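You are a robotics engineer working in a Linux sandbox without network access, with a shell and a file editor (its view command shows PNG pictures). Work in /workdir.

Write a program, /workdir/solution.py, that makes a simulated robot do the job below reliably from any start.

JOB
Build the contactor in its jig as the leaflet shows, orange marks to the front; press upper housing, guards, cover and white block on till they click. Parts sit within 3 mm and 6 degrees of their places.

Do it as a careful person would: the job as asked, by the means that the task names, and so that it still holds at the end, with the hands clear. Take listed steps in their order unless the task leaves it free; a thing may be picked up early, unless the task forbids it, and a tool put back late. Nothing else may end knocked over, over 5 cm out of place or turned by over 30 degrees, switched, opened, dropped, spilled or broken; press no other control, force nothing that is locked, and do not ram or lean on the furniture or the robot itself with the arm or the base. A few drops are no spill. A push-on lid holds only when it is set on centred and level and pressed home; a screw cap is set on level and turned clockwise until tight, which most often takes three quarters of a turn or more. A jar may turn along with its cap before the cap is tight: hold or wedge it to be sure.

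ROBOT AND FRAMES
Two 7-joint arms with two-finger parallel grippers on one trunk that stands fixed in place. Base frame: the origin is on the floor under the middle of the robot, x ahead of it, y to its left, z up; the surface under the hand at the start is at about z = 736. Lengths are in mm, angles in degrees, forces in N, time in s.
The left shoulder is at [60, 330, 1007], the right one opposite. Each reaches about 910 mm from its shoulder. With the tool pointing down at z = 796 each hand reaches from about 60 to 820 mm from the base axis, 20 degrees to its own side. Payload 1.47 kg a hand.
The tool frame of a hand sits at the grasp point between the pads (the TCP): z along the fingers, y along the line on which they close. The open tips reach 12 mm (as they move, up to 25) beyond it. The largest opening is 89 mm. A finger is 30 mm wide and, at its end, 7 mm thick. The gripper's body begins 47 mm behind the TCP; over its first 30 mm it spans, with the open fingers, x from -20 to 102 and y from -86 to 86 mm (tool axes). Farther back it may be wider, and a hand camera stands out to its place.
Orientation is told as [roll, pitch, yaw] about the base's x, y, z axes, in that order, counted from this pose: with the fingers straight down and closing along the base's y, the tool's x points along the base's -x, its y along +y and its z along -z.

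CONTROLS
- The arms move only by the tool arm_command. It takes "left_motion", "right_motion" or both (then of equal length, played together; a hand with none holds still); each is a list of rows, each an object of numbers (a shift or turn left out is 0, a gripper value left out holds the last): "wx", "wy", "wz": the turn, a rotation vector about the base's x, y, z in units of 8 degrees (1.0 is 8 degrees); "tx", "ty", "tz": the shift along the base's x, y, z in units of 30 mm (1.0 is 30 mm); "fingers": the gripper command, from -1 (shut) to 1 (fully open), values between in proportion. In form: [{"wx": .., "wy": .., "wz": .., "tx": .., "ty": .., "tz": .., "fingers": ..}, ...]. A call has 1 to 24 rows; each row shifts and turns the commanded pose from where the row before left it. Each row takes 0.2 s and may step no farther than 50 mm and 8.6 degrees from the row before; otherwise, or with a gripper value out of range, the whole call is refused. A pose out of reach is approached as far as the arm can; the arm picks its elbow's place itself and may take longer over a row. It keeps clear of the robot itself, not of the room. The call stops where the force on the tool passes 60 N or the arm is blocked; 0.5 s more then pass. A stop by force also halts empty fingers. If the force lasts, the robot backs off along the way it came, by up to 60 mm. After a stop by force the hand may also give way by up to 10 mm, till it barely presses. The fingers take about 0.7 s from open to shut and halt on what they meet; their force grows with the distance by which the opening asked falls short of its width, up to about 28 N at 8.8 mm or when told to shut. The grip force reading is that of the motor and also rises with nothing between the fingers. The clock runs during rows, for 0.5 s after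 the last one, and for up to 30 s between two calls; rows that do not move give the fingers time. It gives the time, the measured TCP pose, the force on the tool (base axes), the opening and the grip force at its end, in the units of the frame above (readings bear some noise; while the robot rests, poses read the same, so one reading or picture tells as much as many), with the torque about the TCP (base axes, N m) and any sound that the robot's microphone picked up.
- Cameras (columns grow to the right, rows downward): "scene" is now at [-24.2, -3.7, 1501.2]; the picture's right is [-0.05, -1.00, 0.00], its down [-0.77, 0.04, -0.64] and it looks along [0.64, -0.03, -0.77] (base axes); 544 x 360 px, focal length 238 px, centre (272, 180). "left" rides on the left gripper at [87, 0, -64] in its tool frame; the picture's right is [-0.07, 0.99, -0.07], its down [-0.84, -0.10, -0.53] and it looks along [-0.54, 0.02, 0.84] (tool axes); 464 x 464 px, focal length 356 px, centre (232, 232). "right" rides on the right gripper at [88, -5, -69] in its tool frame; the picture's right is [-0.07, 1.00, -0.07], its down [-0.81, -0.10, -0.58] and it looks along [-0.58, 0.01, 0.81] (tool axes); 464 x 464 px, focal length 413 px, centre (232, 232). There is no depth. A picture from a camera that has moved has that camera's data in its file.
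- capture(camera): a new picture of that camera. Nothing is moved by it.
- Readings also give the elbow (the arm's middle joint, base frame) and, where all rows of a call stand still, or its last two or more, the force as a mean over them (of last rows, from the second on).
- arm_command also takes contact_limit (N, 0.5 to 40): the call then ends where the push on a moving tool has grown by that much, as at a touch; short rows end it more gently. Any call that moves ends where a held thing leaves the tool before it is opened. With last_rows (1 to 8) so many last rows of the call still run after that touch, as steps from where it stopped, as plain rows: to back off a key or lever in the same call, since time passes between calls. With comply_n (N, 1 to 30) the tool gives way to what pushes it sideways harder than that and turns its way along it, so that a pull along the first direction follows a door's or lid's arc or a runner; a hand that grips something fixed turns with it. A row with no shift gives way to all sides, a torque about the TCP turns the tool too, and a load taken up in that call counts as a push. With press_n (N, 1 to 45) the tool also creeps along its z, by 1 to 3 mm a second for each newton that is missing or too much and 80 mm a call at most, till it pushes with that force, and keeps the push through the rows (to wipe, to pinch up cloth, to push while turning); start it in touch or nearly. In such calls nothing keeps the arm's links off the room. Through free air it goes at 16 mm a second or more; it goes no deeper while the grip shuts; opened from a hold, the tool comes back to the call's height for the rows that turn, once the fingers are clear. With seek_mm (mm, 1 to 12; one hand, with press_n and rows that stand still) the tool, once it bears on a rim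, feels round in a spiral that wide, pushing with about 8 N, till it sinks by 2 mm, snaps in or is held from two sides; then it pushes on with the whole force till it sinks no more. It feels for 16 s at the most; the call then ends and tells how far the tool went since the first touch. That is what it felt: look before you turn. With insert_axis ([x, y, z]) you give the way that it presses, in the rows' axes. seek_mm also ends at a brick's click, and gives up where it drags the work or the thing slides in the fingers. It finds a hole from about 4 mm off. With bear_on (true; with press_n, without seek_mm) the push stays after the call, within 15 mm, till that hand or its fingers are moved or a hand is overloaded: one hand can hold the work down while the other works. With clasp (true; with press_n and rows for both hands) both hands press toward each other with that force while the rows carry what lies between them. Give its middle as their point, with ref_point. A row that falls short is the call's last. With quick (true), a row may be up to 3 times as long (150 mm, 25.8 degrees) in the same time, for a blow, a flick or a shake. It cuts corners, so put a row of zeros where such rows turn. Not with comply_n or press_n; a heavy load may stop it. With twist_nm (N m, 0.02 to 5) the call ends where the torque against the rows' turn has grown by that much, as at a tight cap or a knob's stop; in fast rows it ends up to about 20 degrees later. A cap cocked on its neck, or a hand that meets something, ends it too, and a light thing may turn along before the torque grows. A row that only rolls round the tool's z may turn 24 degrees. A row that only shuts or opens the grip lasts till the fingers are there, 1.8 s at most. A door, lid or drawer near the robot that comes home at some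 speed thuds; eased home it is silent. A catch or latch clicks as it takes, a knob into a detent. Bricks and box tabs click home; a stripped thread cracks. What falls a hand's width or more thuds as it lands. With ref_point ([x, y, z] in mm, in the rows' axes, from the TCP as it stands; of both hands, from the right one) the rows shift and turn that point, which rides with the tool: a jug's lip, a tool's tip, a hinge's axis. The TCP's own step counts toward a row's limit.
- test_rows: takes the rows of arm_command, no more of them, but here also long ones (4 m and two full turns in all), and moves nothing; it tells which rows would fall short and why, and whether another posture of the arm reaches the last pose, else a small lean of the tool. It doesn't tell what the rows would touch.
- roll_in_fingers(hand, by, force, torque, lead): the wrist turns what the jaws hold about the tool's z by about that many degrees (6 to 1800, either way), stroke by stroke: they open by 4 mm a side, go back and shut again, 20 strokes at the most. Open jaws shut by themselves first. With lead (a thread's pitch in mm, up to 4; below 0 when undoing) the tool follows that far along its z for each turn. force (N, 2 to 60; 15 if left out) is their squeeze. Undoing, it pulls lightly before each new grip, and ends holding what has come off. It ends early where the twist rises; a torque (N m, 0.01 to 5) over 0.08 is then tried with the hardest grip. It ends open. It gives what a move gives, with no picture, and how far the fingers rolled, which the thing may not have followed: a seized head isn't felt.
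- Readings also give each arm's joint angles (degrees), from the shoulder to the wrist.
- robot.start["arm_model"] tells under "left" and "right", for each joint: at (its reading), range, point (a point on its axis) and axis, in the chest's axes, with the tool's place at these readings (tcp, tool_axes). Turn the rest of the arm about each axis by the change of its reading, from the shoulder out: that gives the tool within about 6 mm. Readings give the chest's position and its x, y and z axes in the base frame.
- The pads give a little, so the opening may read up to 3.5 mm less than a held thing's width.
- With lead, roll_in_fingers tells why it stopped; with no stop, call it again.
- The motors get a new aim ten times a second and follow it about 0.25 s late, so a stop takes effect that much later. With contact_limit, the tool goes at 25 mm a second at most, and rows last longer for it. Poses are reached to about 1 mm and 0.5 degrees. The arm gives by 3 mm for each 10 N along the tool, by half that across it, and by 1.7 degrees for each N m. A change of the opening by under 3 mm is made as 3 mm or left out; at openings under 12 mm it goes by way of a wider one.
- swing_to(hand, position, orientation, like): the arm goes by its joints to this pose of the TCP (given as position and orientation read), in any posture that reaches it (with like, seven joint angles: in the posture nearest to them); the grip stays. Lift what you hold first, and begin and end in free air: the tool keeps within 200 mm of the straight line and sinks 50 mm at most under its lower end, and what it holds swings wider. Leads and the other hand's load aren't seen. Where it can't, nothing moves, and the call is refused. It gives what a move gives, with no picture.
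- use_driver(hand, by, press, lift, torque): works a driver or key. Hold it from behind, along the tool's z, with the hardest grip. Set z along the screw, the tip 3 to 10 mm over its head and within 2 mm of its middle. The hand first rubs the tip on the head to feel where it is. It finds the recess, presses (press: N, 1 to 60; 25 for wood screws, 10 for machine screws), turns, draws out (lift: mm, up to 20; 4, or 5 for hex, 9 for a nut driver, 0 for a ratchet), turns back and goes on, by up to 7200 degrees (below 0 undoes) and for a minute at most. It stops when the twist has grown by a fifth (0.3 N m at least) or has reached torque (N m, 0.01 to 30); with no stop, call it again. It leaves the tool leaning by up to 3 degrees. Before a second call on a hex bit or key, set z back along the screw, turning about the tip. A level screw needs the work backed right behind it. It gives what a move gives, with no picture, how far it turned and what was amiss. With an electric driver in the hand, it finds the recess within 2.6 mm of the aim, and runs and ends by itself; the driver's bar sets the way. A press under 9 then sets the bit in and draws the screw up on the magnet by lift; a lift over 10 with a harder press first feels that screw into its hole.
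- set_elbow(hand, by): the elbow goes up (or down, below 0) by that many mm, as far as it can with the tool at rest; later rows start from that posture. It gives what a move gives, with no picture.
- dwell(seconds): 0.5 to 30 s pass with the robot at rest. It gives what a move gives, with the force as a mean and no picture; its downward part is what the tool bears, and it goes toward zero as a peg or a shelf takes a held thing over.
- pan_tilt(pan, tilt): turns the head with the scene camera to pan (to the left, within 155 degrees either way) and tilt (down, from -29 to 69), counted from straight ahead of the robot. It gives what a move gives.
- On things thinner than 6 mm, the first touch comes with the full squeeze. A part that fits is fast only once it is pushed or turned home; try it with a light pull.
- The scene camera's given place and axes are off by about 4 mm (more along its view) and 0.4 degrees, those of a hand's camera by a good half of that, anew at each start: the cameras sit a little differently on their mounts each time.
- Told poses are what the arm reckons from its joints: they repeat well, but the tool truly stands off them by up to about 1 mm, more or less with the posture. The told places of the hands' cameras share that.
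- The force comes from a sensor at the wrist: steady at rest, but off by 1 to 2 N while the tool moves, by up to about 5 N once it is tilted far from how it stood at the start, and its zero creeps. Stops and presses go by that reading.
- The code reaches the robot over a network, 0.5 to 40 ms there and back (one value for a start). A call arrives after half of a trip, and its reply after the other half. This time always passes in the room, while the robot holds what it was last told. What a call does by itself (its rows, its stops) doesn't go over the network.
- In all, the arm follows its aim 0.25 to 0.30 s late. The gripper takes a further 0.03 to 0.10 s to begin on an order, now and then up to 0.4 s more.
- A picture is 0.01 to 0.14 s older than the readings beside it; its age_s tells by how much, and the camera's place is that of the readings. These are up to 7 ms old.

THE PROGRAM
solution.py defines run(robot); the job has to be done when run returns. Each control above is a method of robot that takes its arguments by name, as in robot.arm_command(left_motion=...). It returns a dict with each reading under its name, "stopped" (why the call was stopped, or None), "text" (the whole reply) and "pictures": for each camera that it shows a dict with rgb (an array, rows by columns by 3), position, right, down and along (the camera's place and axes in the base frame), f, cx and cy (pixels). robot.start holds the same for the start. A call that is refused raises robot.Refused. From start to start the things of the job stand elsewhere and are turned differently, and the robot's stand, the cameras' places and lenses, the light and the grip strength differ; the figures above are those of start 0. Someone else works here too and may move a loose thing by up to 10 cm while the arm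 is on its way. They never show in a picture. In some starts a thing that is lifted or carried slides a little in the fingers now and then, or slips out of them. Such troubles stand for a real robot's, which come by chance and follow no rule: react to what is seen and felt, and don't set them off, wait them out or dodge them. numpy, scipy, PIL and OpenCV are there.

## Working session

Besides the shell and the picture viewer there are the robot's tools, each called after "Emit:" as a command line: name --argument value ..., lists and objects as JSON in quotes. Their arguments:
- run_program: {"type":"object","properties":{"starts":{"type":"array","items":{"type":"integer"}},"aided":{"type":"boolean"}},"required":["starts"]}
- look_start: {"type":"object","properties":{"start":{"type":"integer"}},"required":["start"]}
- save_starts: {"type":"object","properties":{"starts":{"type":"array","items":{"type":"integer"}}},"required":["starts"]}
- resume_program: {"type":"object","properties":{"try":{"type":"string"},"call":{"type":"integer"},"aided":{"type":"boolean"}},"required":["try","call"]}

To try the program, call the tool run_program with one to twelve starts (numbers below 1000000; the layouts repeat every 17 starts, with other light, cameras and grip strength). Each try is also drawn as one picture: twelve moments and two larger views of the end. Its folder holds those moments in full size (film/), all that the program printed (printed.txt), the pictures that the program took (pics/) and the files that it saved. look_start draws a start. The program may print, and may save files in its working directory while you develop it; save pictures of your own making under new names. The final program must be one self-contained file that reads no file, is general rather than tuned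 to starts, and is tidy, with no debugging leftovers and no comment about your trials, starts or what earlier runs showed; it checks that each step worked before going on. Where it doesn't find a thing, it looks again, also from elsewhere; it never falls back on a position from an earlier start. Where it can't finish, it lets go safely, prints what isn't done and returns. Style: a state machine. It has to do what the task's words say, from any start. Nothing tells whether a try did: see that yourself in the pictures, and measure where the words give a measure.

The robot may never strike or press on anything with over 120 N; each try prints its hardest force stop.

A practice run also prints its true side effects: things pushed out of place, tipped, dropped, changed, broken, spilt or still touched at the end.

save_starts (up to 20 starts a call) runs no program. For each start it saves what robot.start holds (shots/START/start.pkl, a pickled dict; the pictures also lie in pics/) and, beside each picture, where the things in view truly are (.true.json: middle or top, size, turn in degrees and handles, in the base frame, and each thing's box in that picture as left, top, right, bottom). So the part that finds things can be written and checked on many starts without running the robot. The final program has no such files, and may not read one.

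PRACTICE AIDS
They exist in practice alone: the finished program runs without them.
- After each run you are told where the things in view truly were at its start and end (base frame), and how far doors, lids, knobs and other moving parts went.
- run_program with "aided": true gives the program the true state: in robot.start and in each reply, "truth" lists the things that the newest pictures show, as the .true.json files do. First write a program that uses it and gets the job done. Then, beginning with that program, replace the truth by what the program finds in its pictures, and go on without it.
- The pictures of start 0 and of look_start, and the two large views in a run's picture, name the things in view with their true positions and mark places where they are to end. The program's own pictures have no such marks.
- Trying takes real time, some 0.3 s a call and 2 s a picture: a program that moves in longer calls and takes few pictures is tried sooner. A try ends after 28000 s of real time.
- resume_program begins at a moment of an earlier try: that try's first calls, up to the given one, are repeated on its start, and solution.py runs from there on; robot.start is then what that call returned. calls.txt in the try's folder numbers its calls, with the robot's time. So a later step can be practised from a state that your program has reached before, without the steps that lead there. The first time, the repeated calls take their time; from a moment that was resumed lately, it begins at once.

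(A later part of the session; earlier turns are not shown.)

View /workdir/view/p_armature.png

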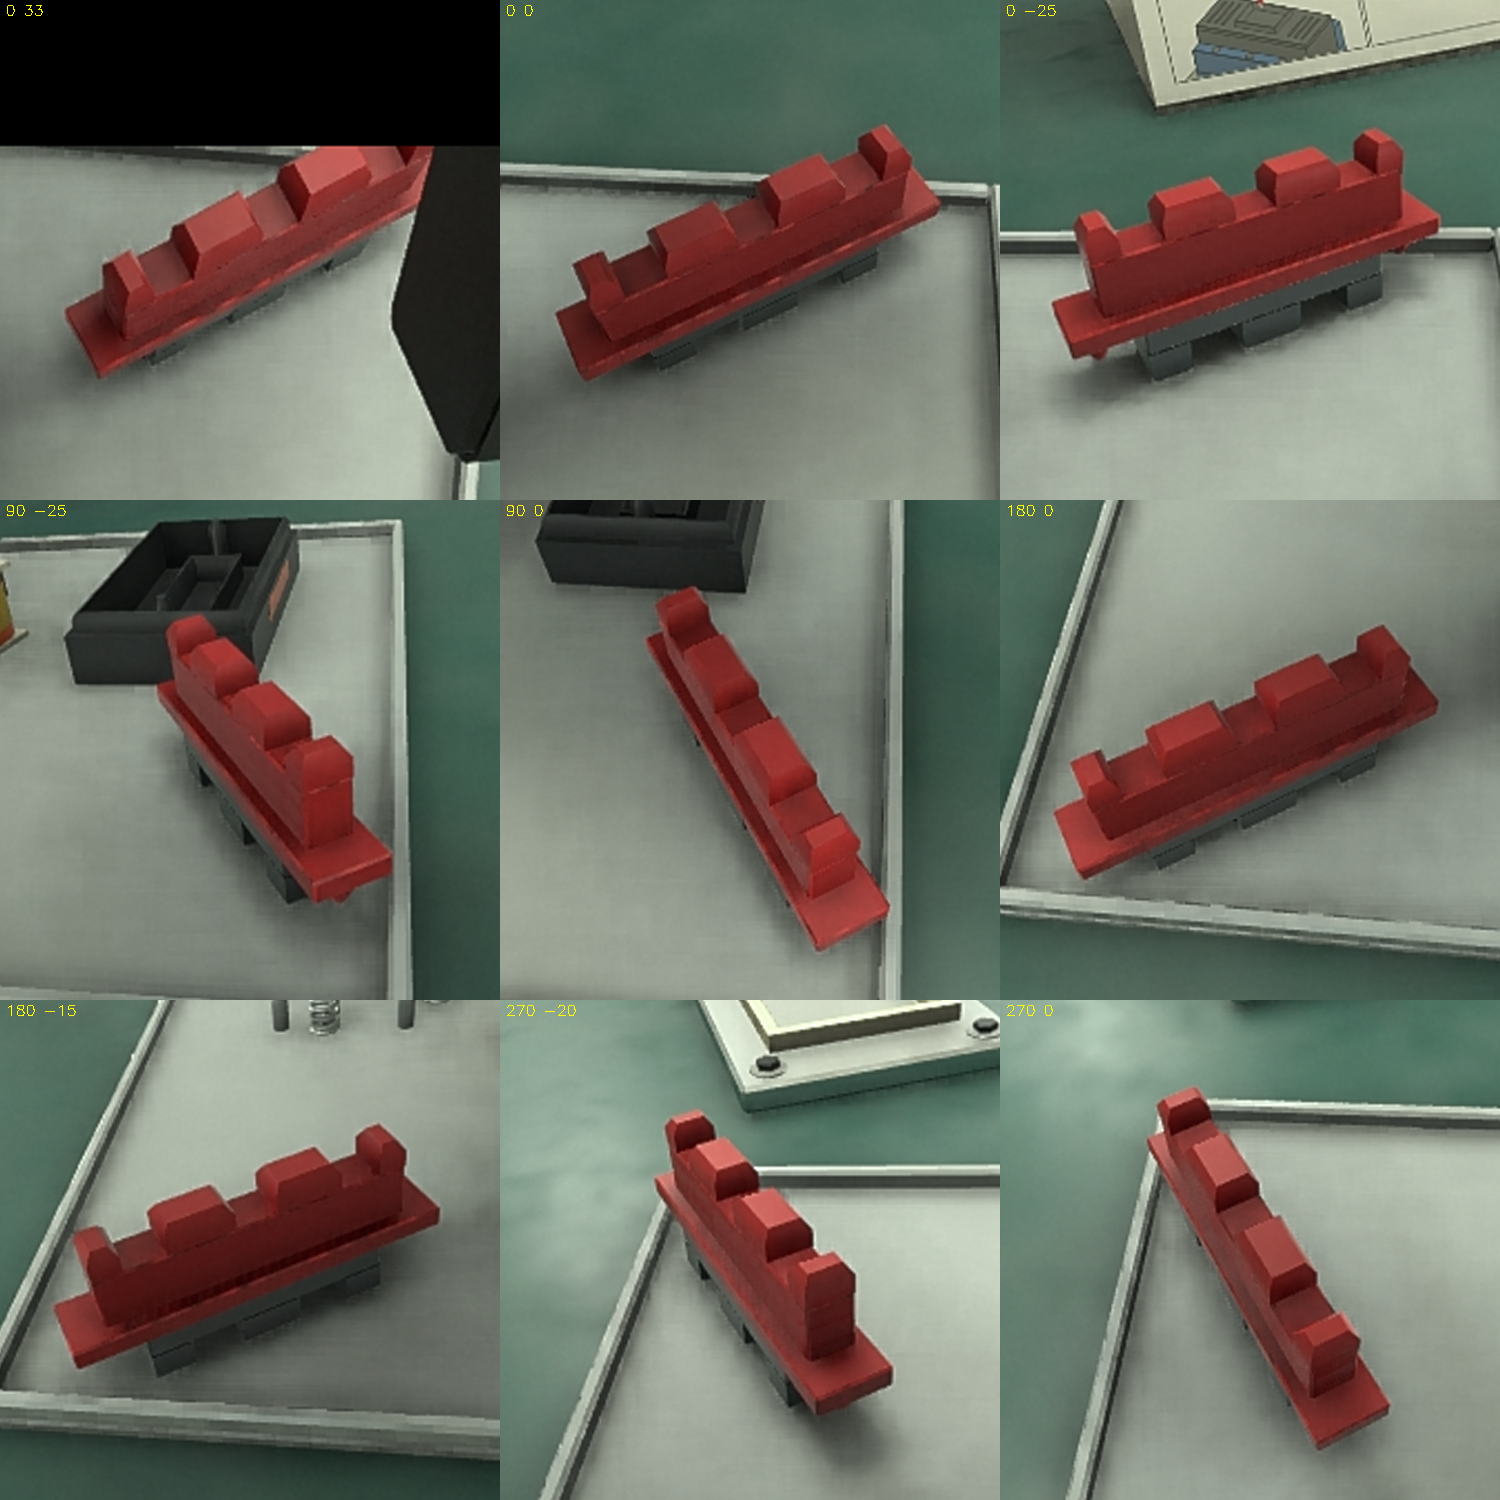

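View /workdir/view/p_laminated_core.png

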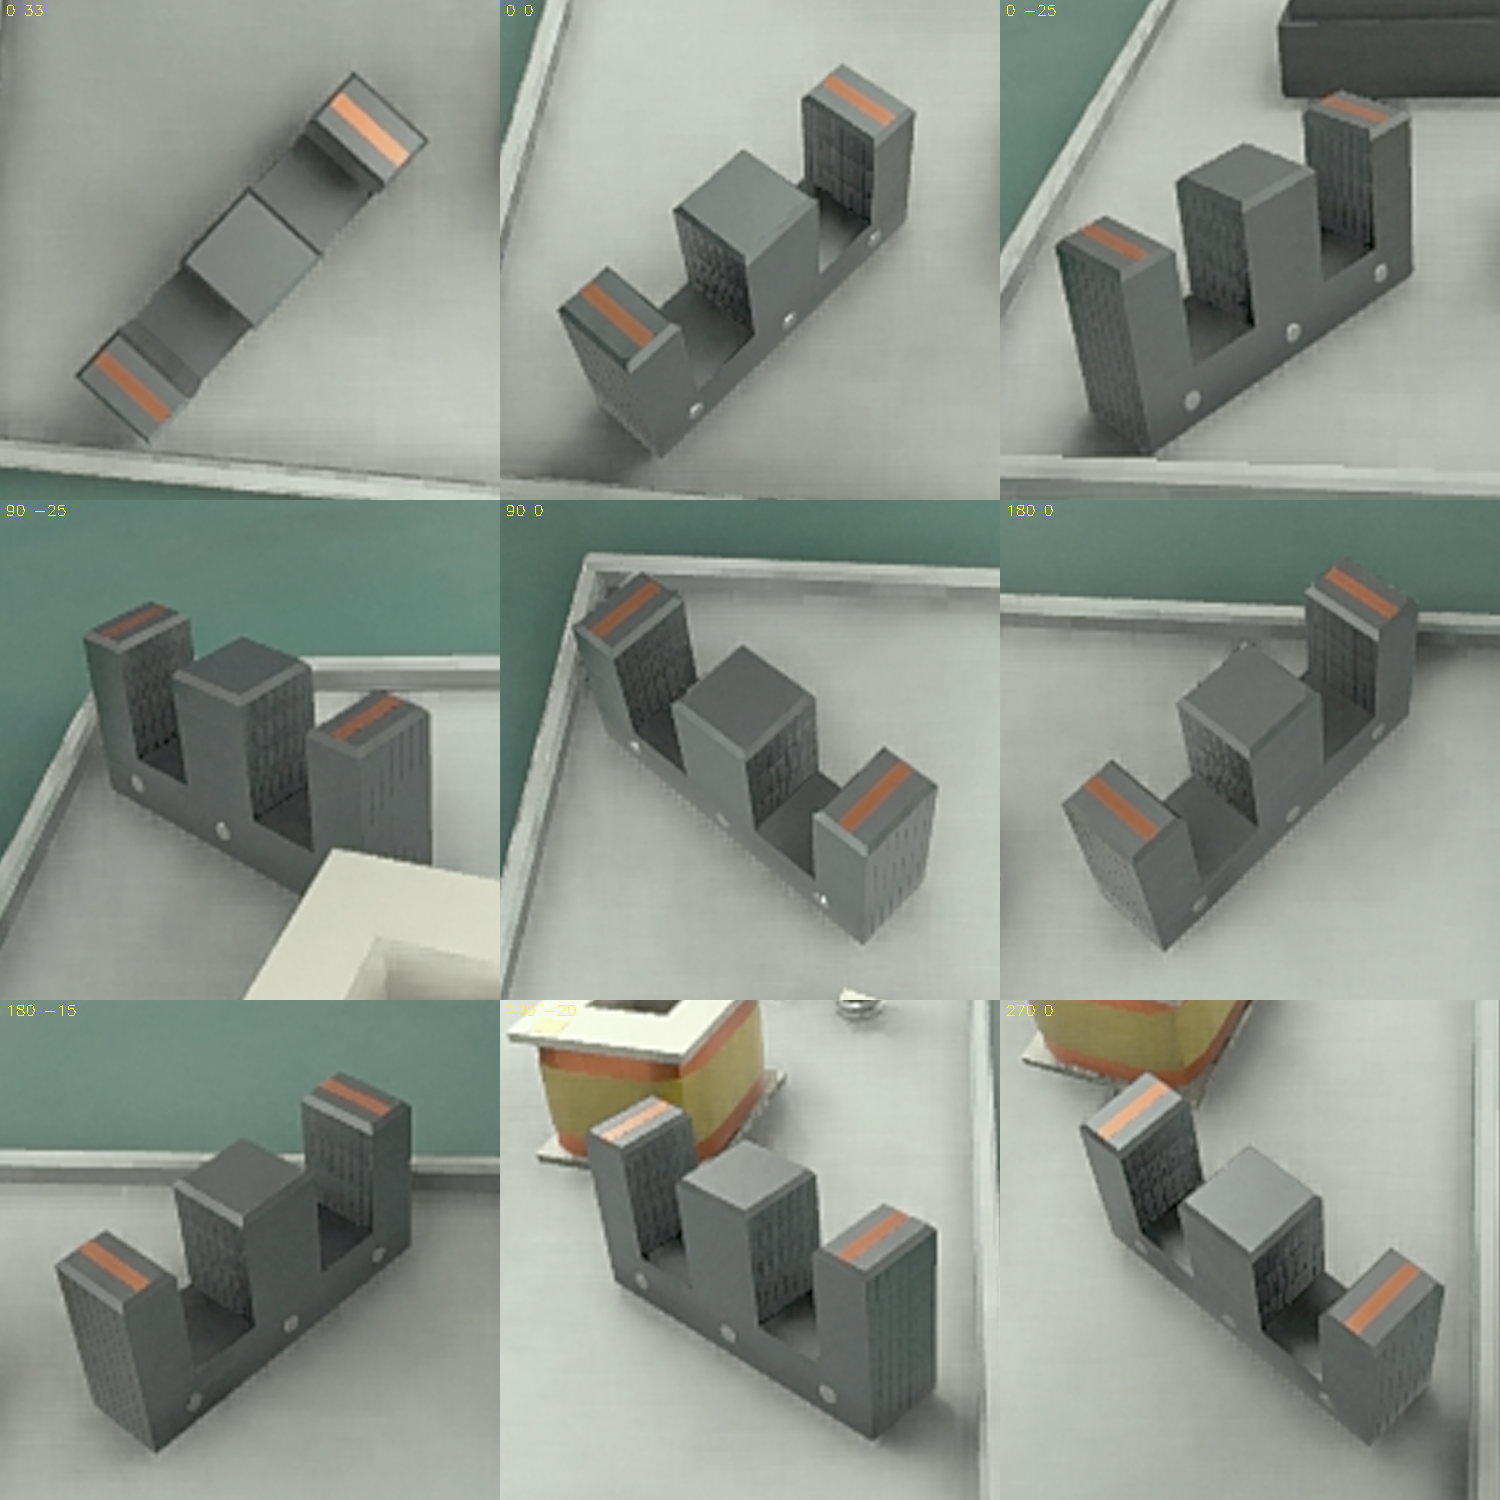

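View /workdir/view/p_contactor_coil.png

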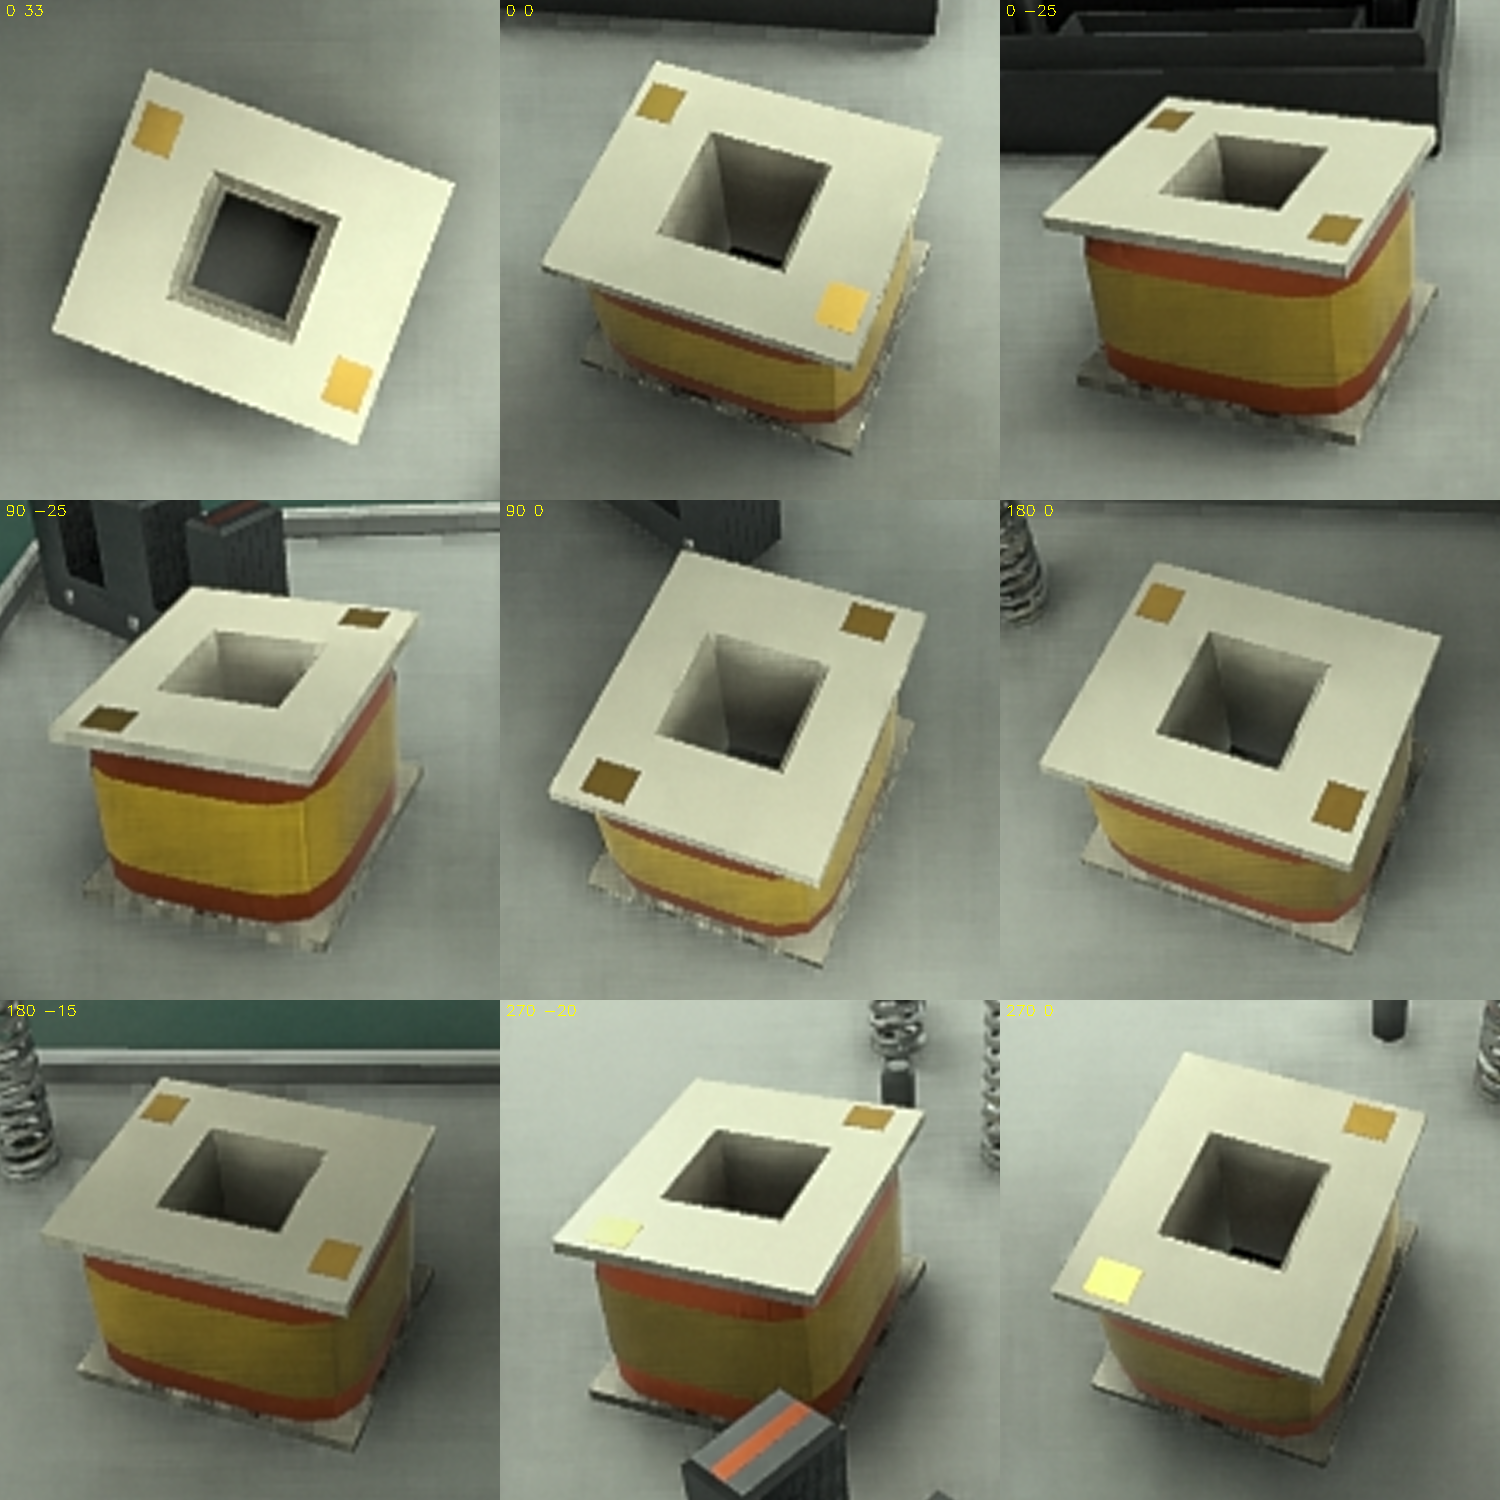

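View /workdir/view/p_return_spring.png

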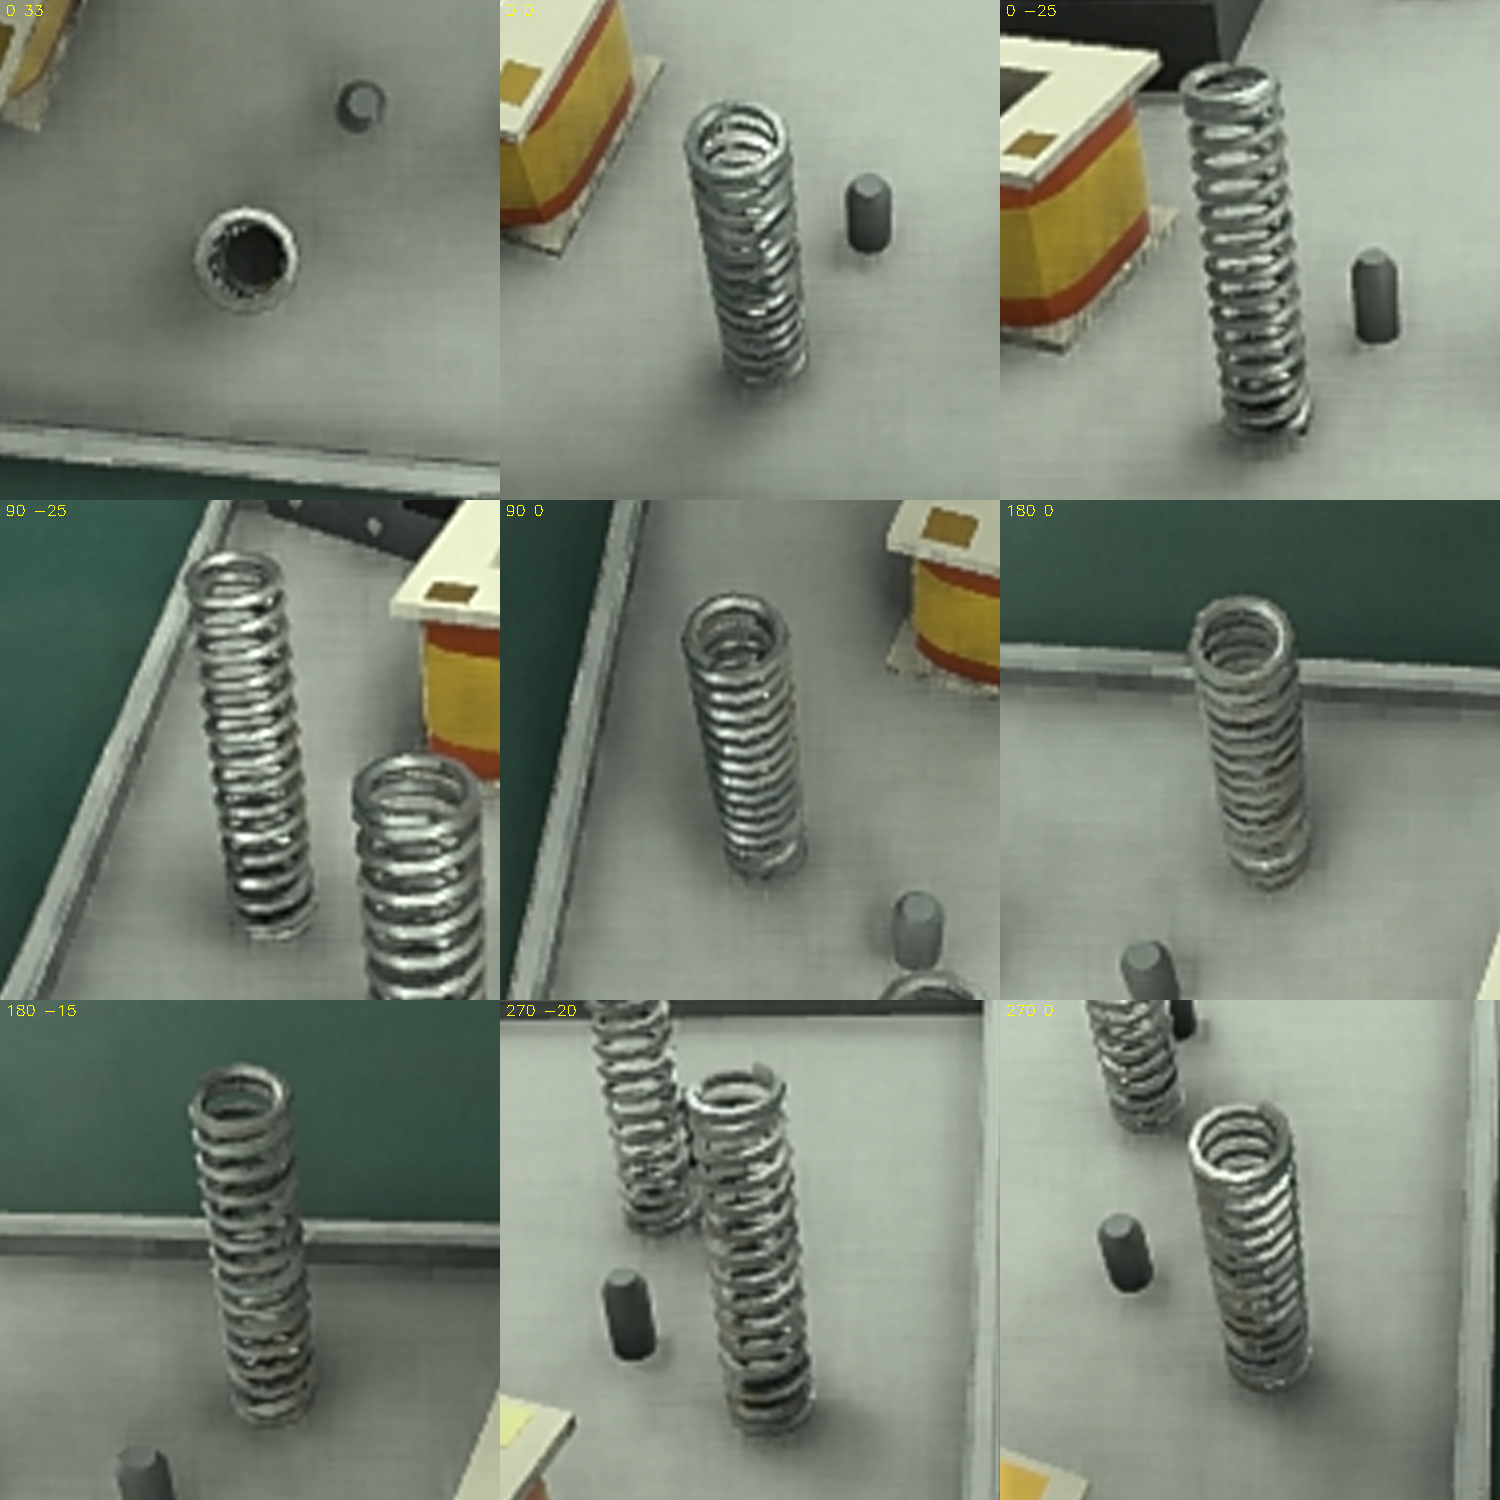

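View /workdir/view/p_contact_bridge.png

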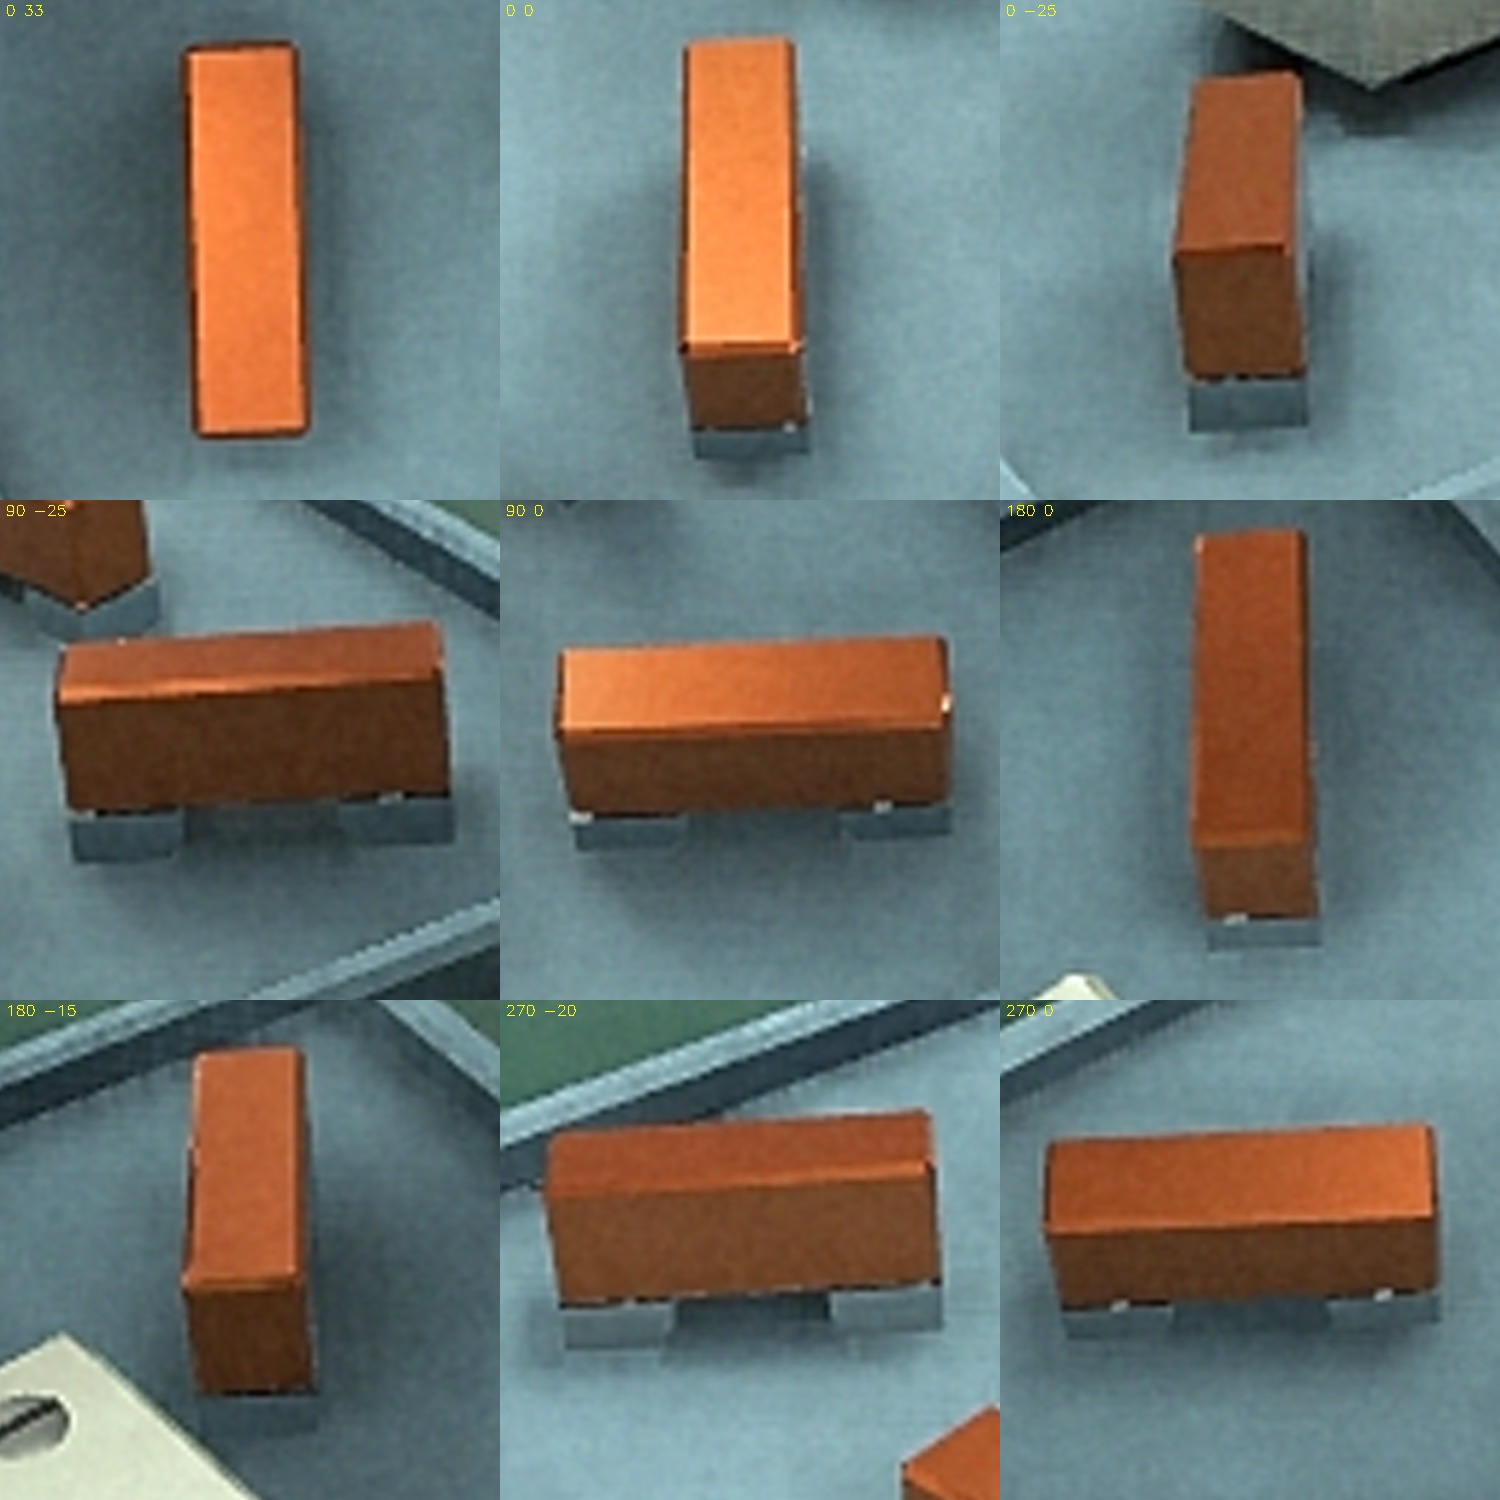

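View /workdir/view/p_terminal_guard.png

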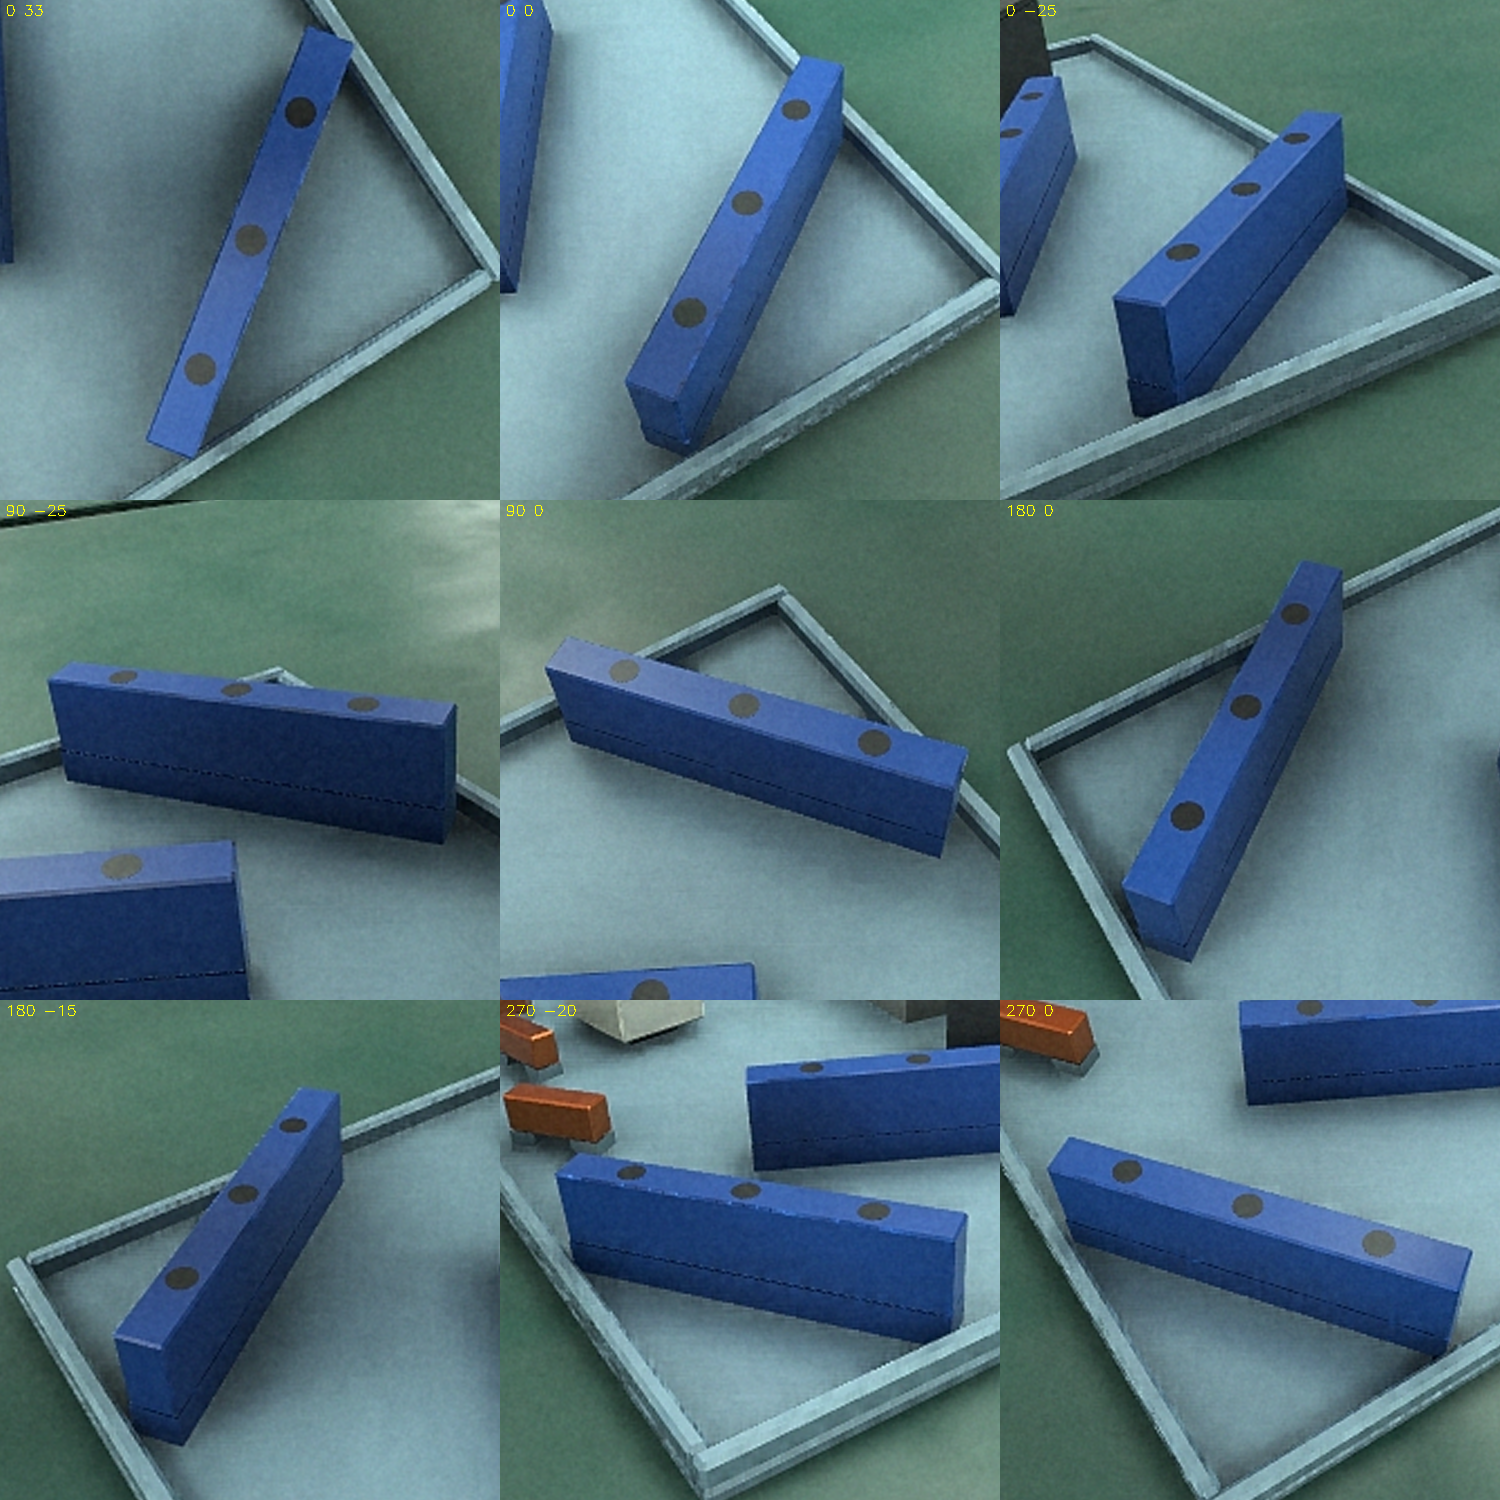

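View /workdir/view/p_arc_cover.png

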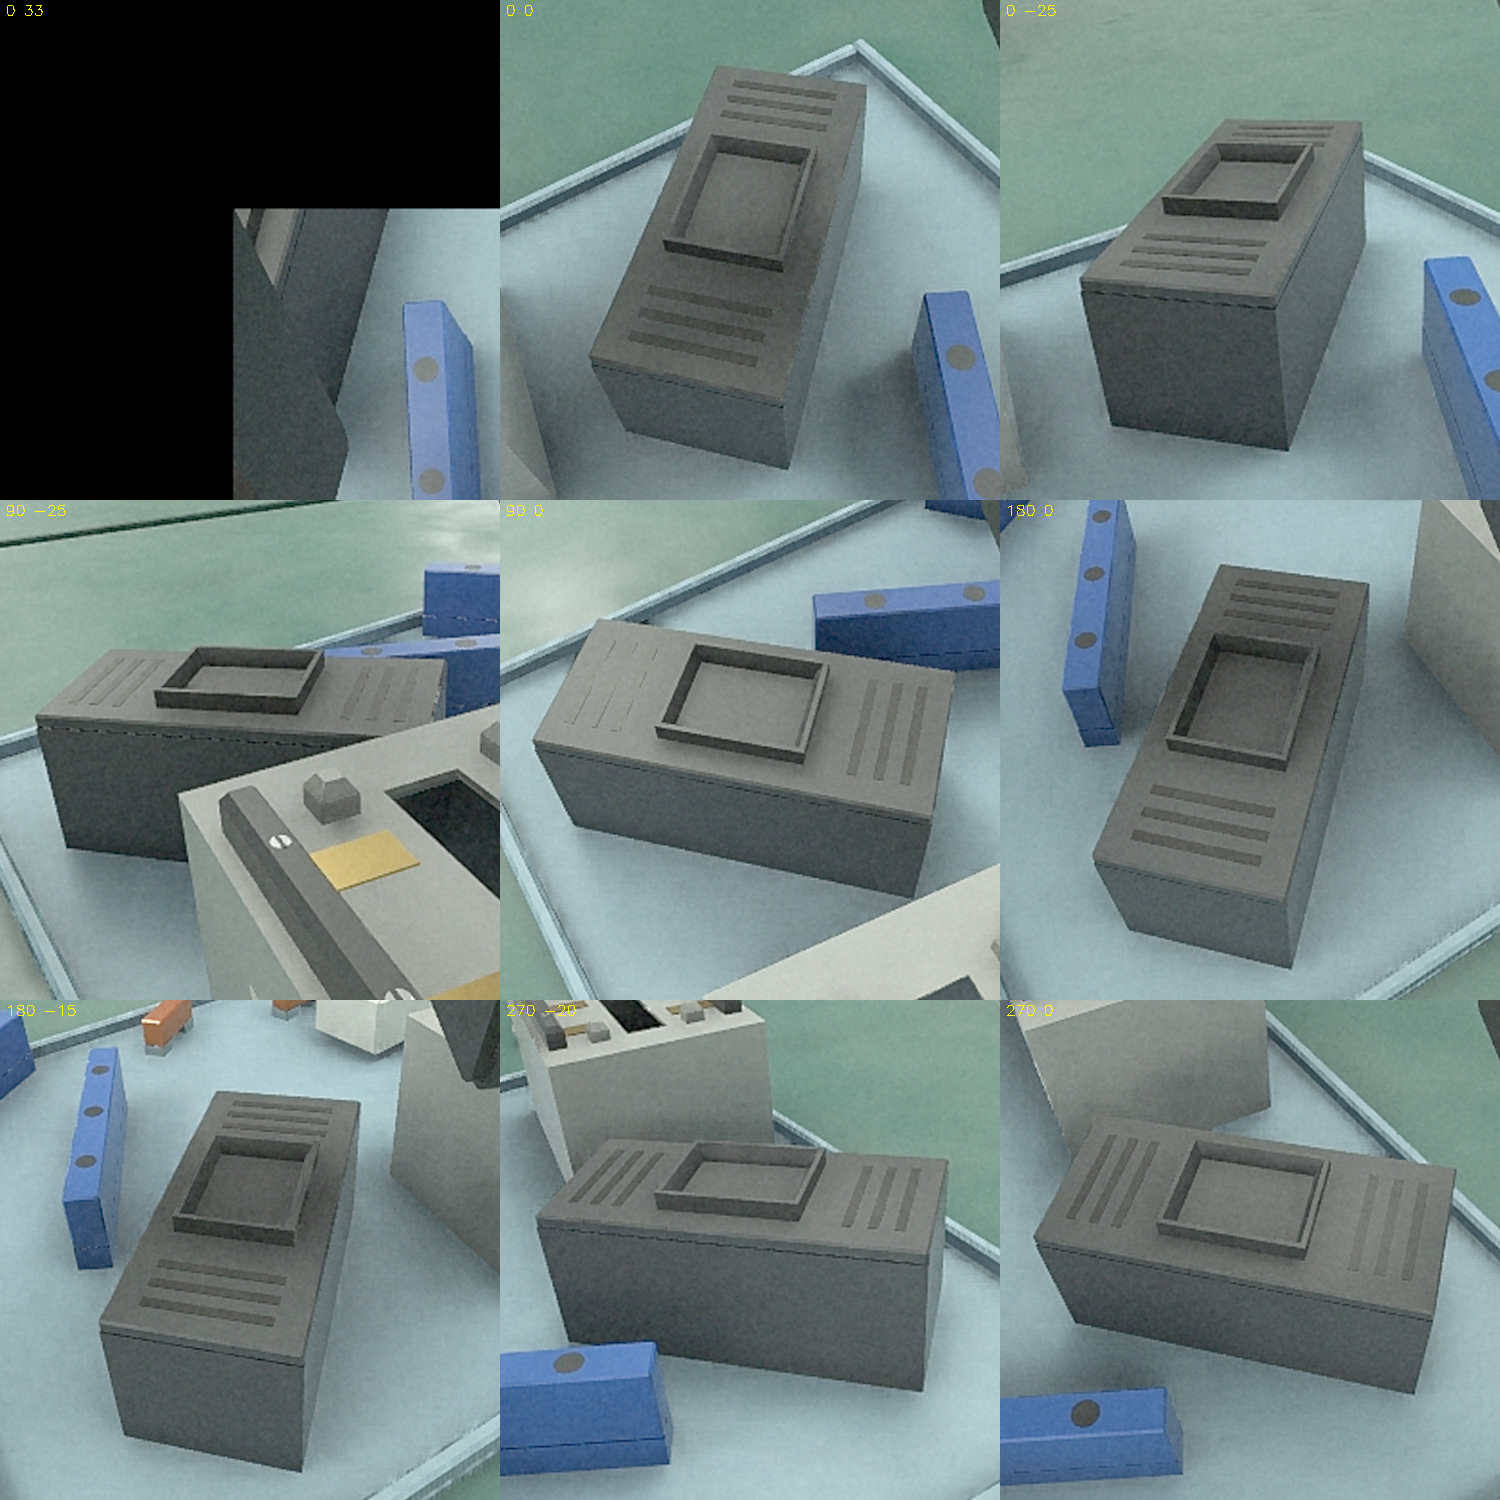

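View /workdir/view/p_auxiliary_block.png

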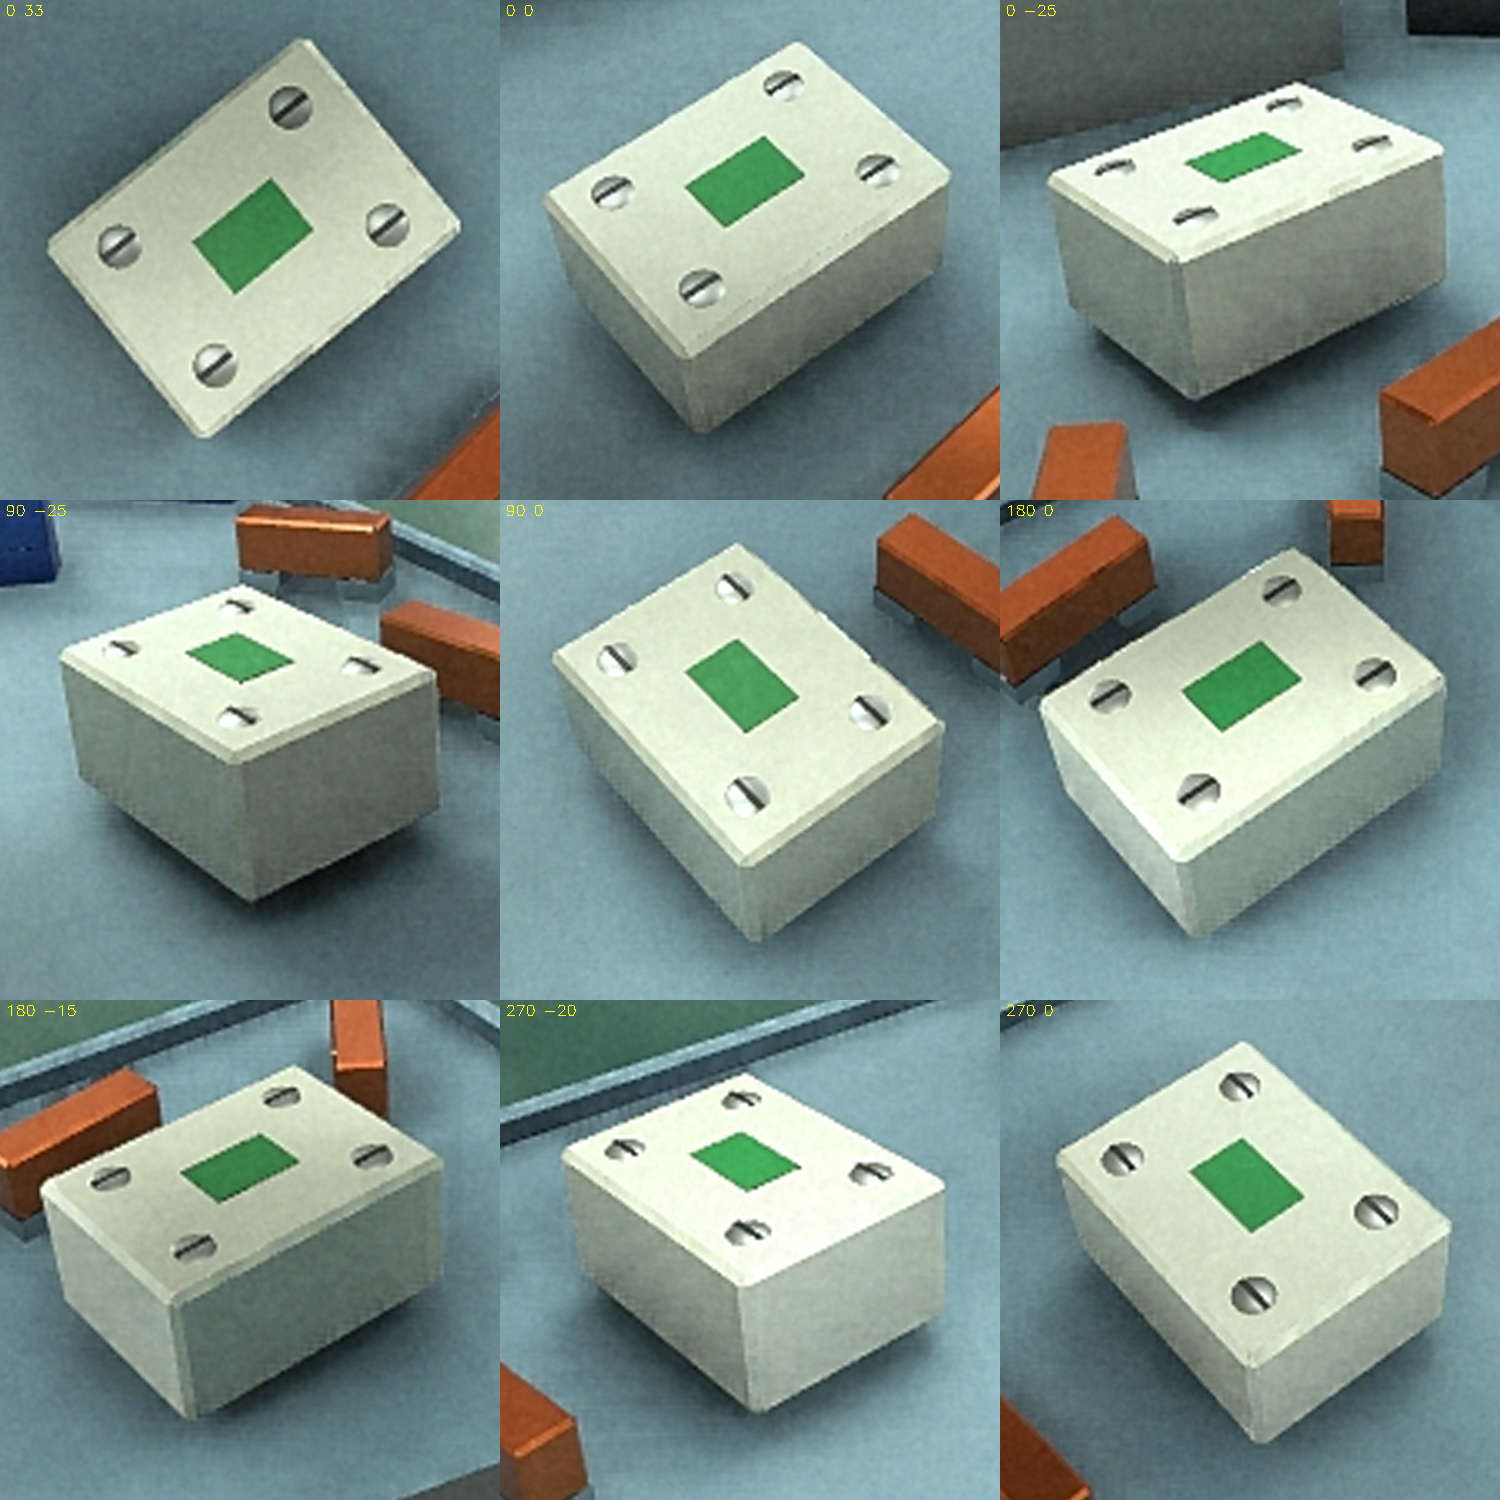

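Emit:
save_starts --starts '[17,18,19,20,21,22,23,24,25,26,27,28,29,30,31,32,33,34,37,41]'

```text
shots/17: start.pkl, pics/000_scene.true.json, pics/000_right.true.json, pics/000_left.true.json
shots/18: start.pkl, pics/000_scene.true.json, pics/000_right.true.json, pics/000_left.true.json
shots/19: start.pkl, pics/000_scene.true.json, pics/000_right.true.json, pics/000_left.true.json
shots/20: start.pkl, pics/000_scene.true.json, pics/000_right.true.json, pics/000_left.true.json
shots/21: start.pkl, pics/000_scene.true.json, pics/000_right.true.json, pics/000_left.true.json
shots/22: start.pkl, pics/000_scene.true.json, pics/000_right.true.json, pics/000_left.true.json
shots/23: start.pkl, pics/000_scene.true.json, pics/000_right.true.json, pics/000_left.true.json
shots/24: start.pkl, pics/000_scene.true.json, pics/000_right.true.json, pics/000_left.true.json
shots/25: start.pkl, pics/000_scene.true.json, pics/000_right.true.json, pics/000_left.true.json
shots/26: start.pkl, pics/000_scene.true.json, pics/000_right.true.json, pics/000_left.true.json
shots/27: start.pkl, pics/000_scene.true.json, pics/000_right.true.json, pics/000_left.true.json
shots/28: start.pkl, pics/000_scene.true.json, pics/000_right.true.json, pics/000_left.true.json
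shots/29: start.pkl, pics/000_scene.true.json, pics/000_right.true.json, pics/000_left.true.json
shots/30: start.pkl, pics/000_scene.true.json, pics/000_right.true.json, pics/000_left.true.json
shots/31: start.pkl, pics/000_scene.true.json, pics/000_right.true.json, pics/000_left.true.json
shots/32: start.pkl, pics/000_scene.true.json, pics/000_right.true.json, pics/000_left.true.json
shots/33: start.pkl, pics/000_scene.true.json, pics/000_right.true.json, pics/000_left.true.json
shots/34: start.pkl, pics/000_scene.true.json, pics/000_right.true.json, pics/000_left.true.json
shots/37: start.pkl, pics/000_scene.true.json, pics/000_right.true.json, pics/000_left.true.json
shots/41: start.pkl, pics/000_scene.true.json, pics/000_right.true.json, pics/000_left.true.json
```

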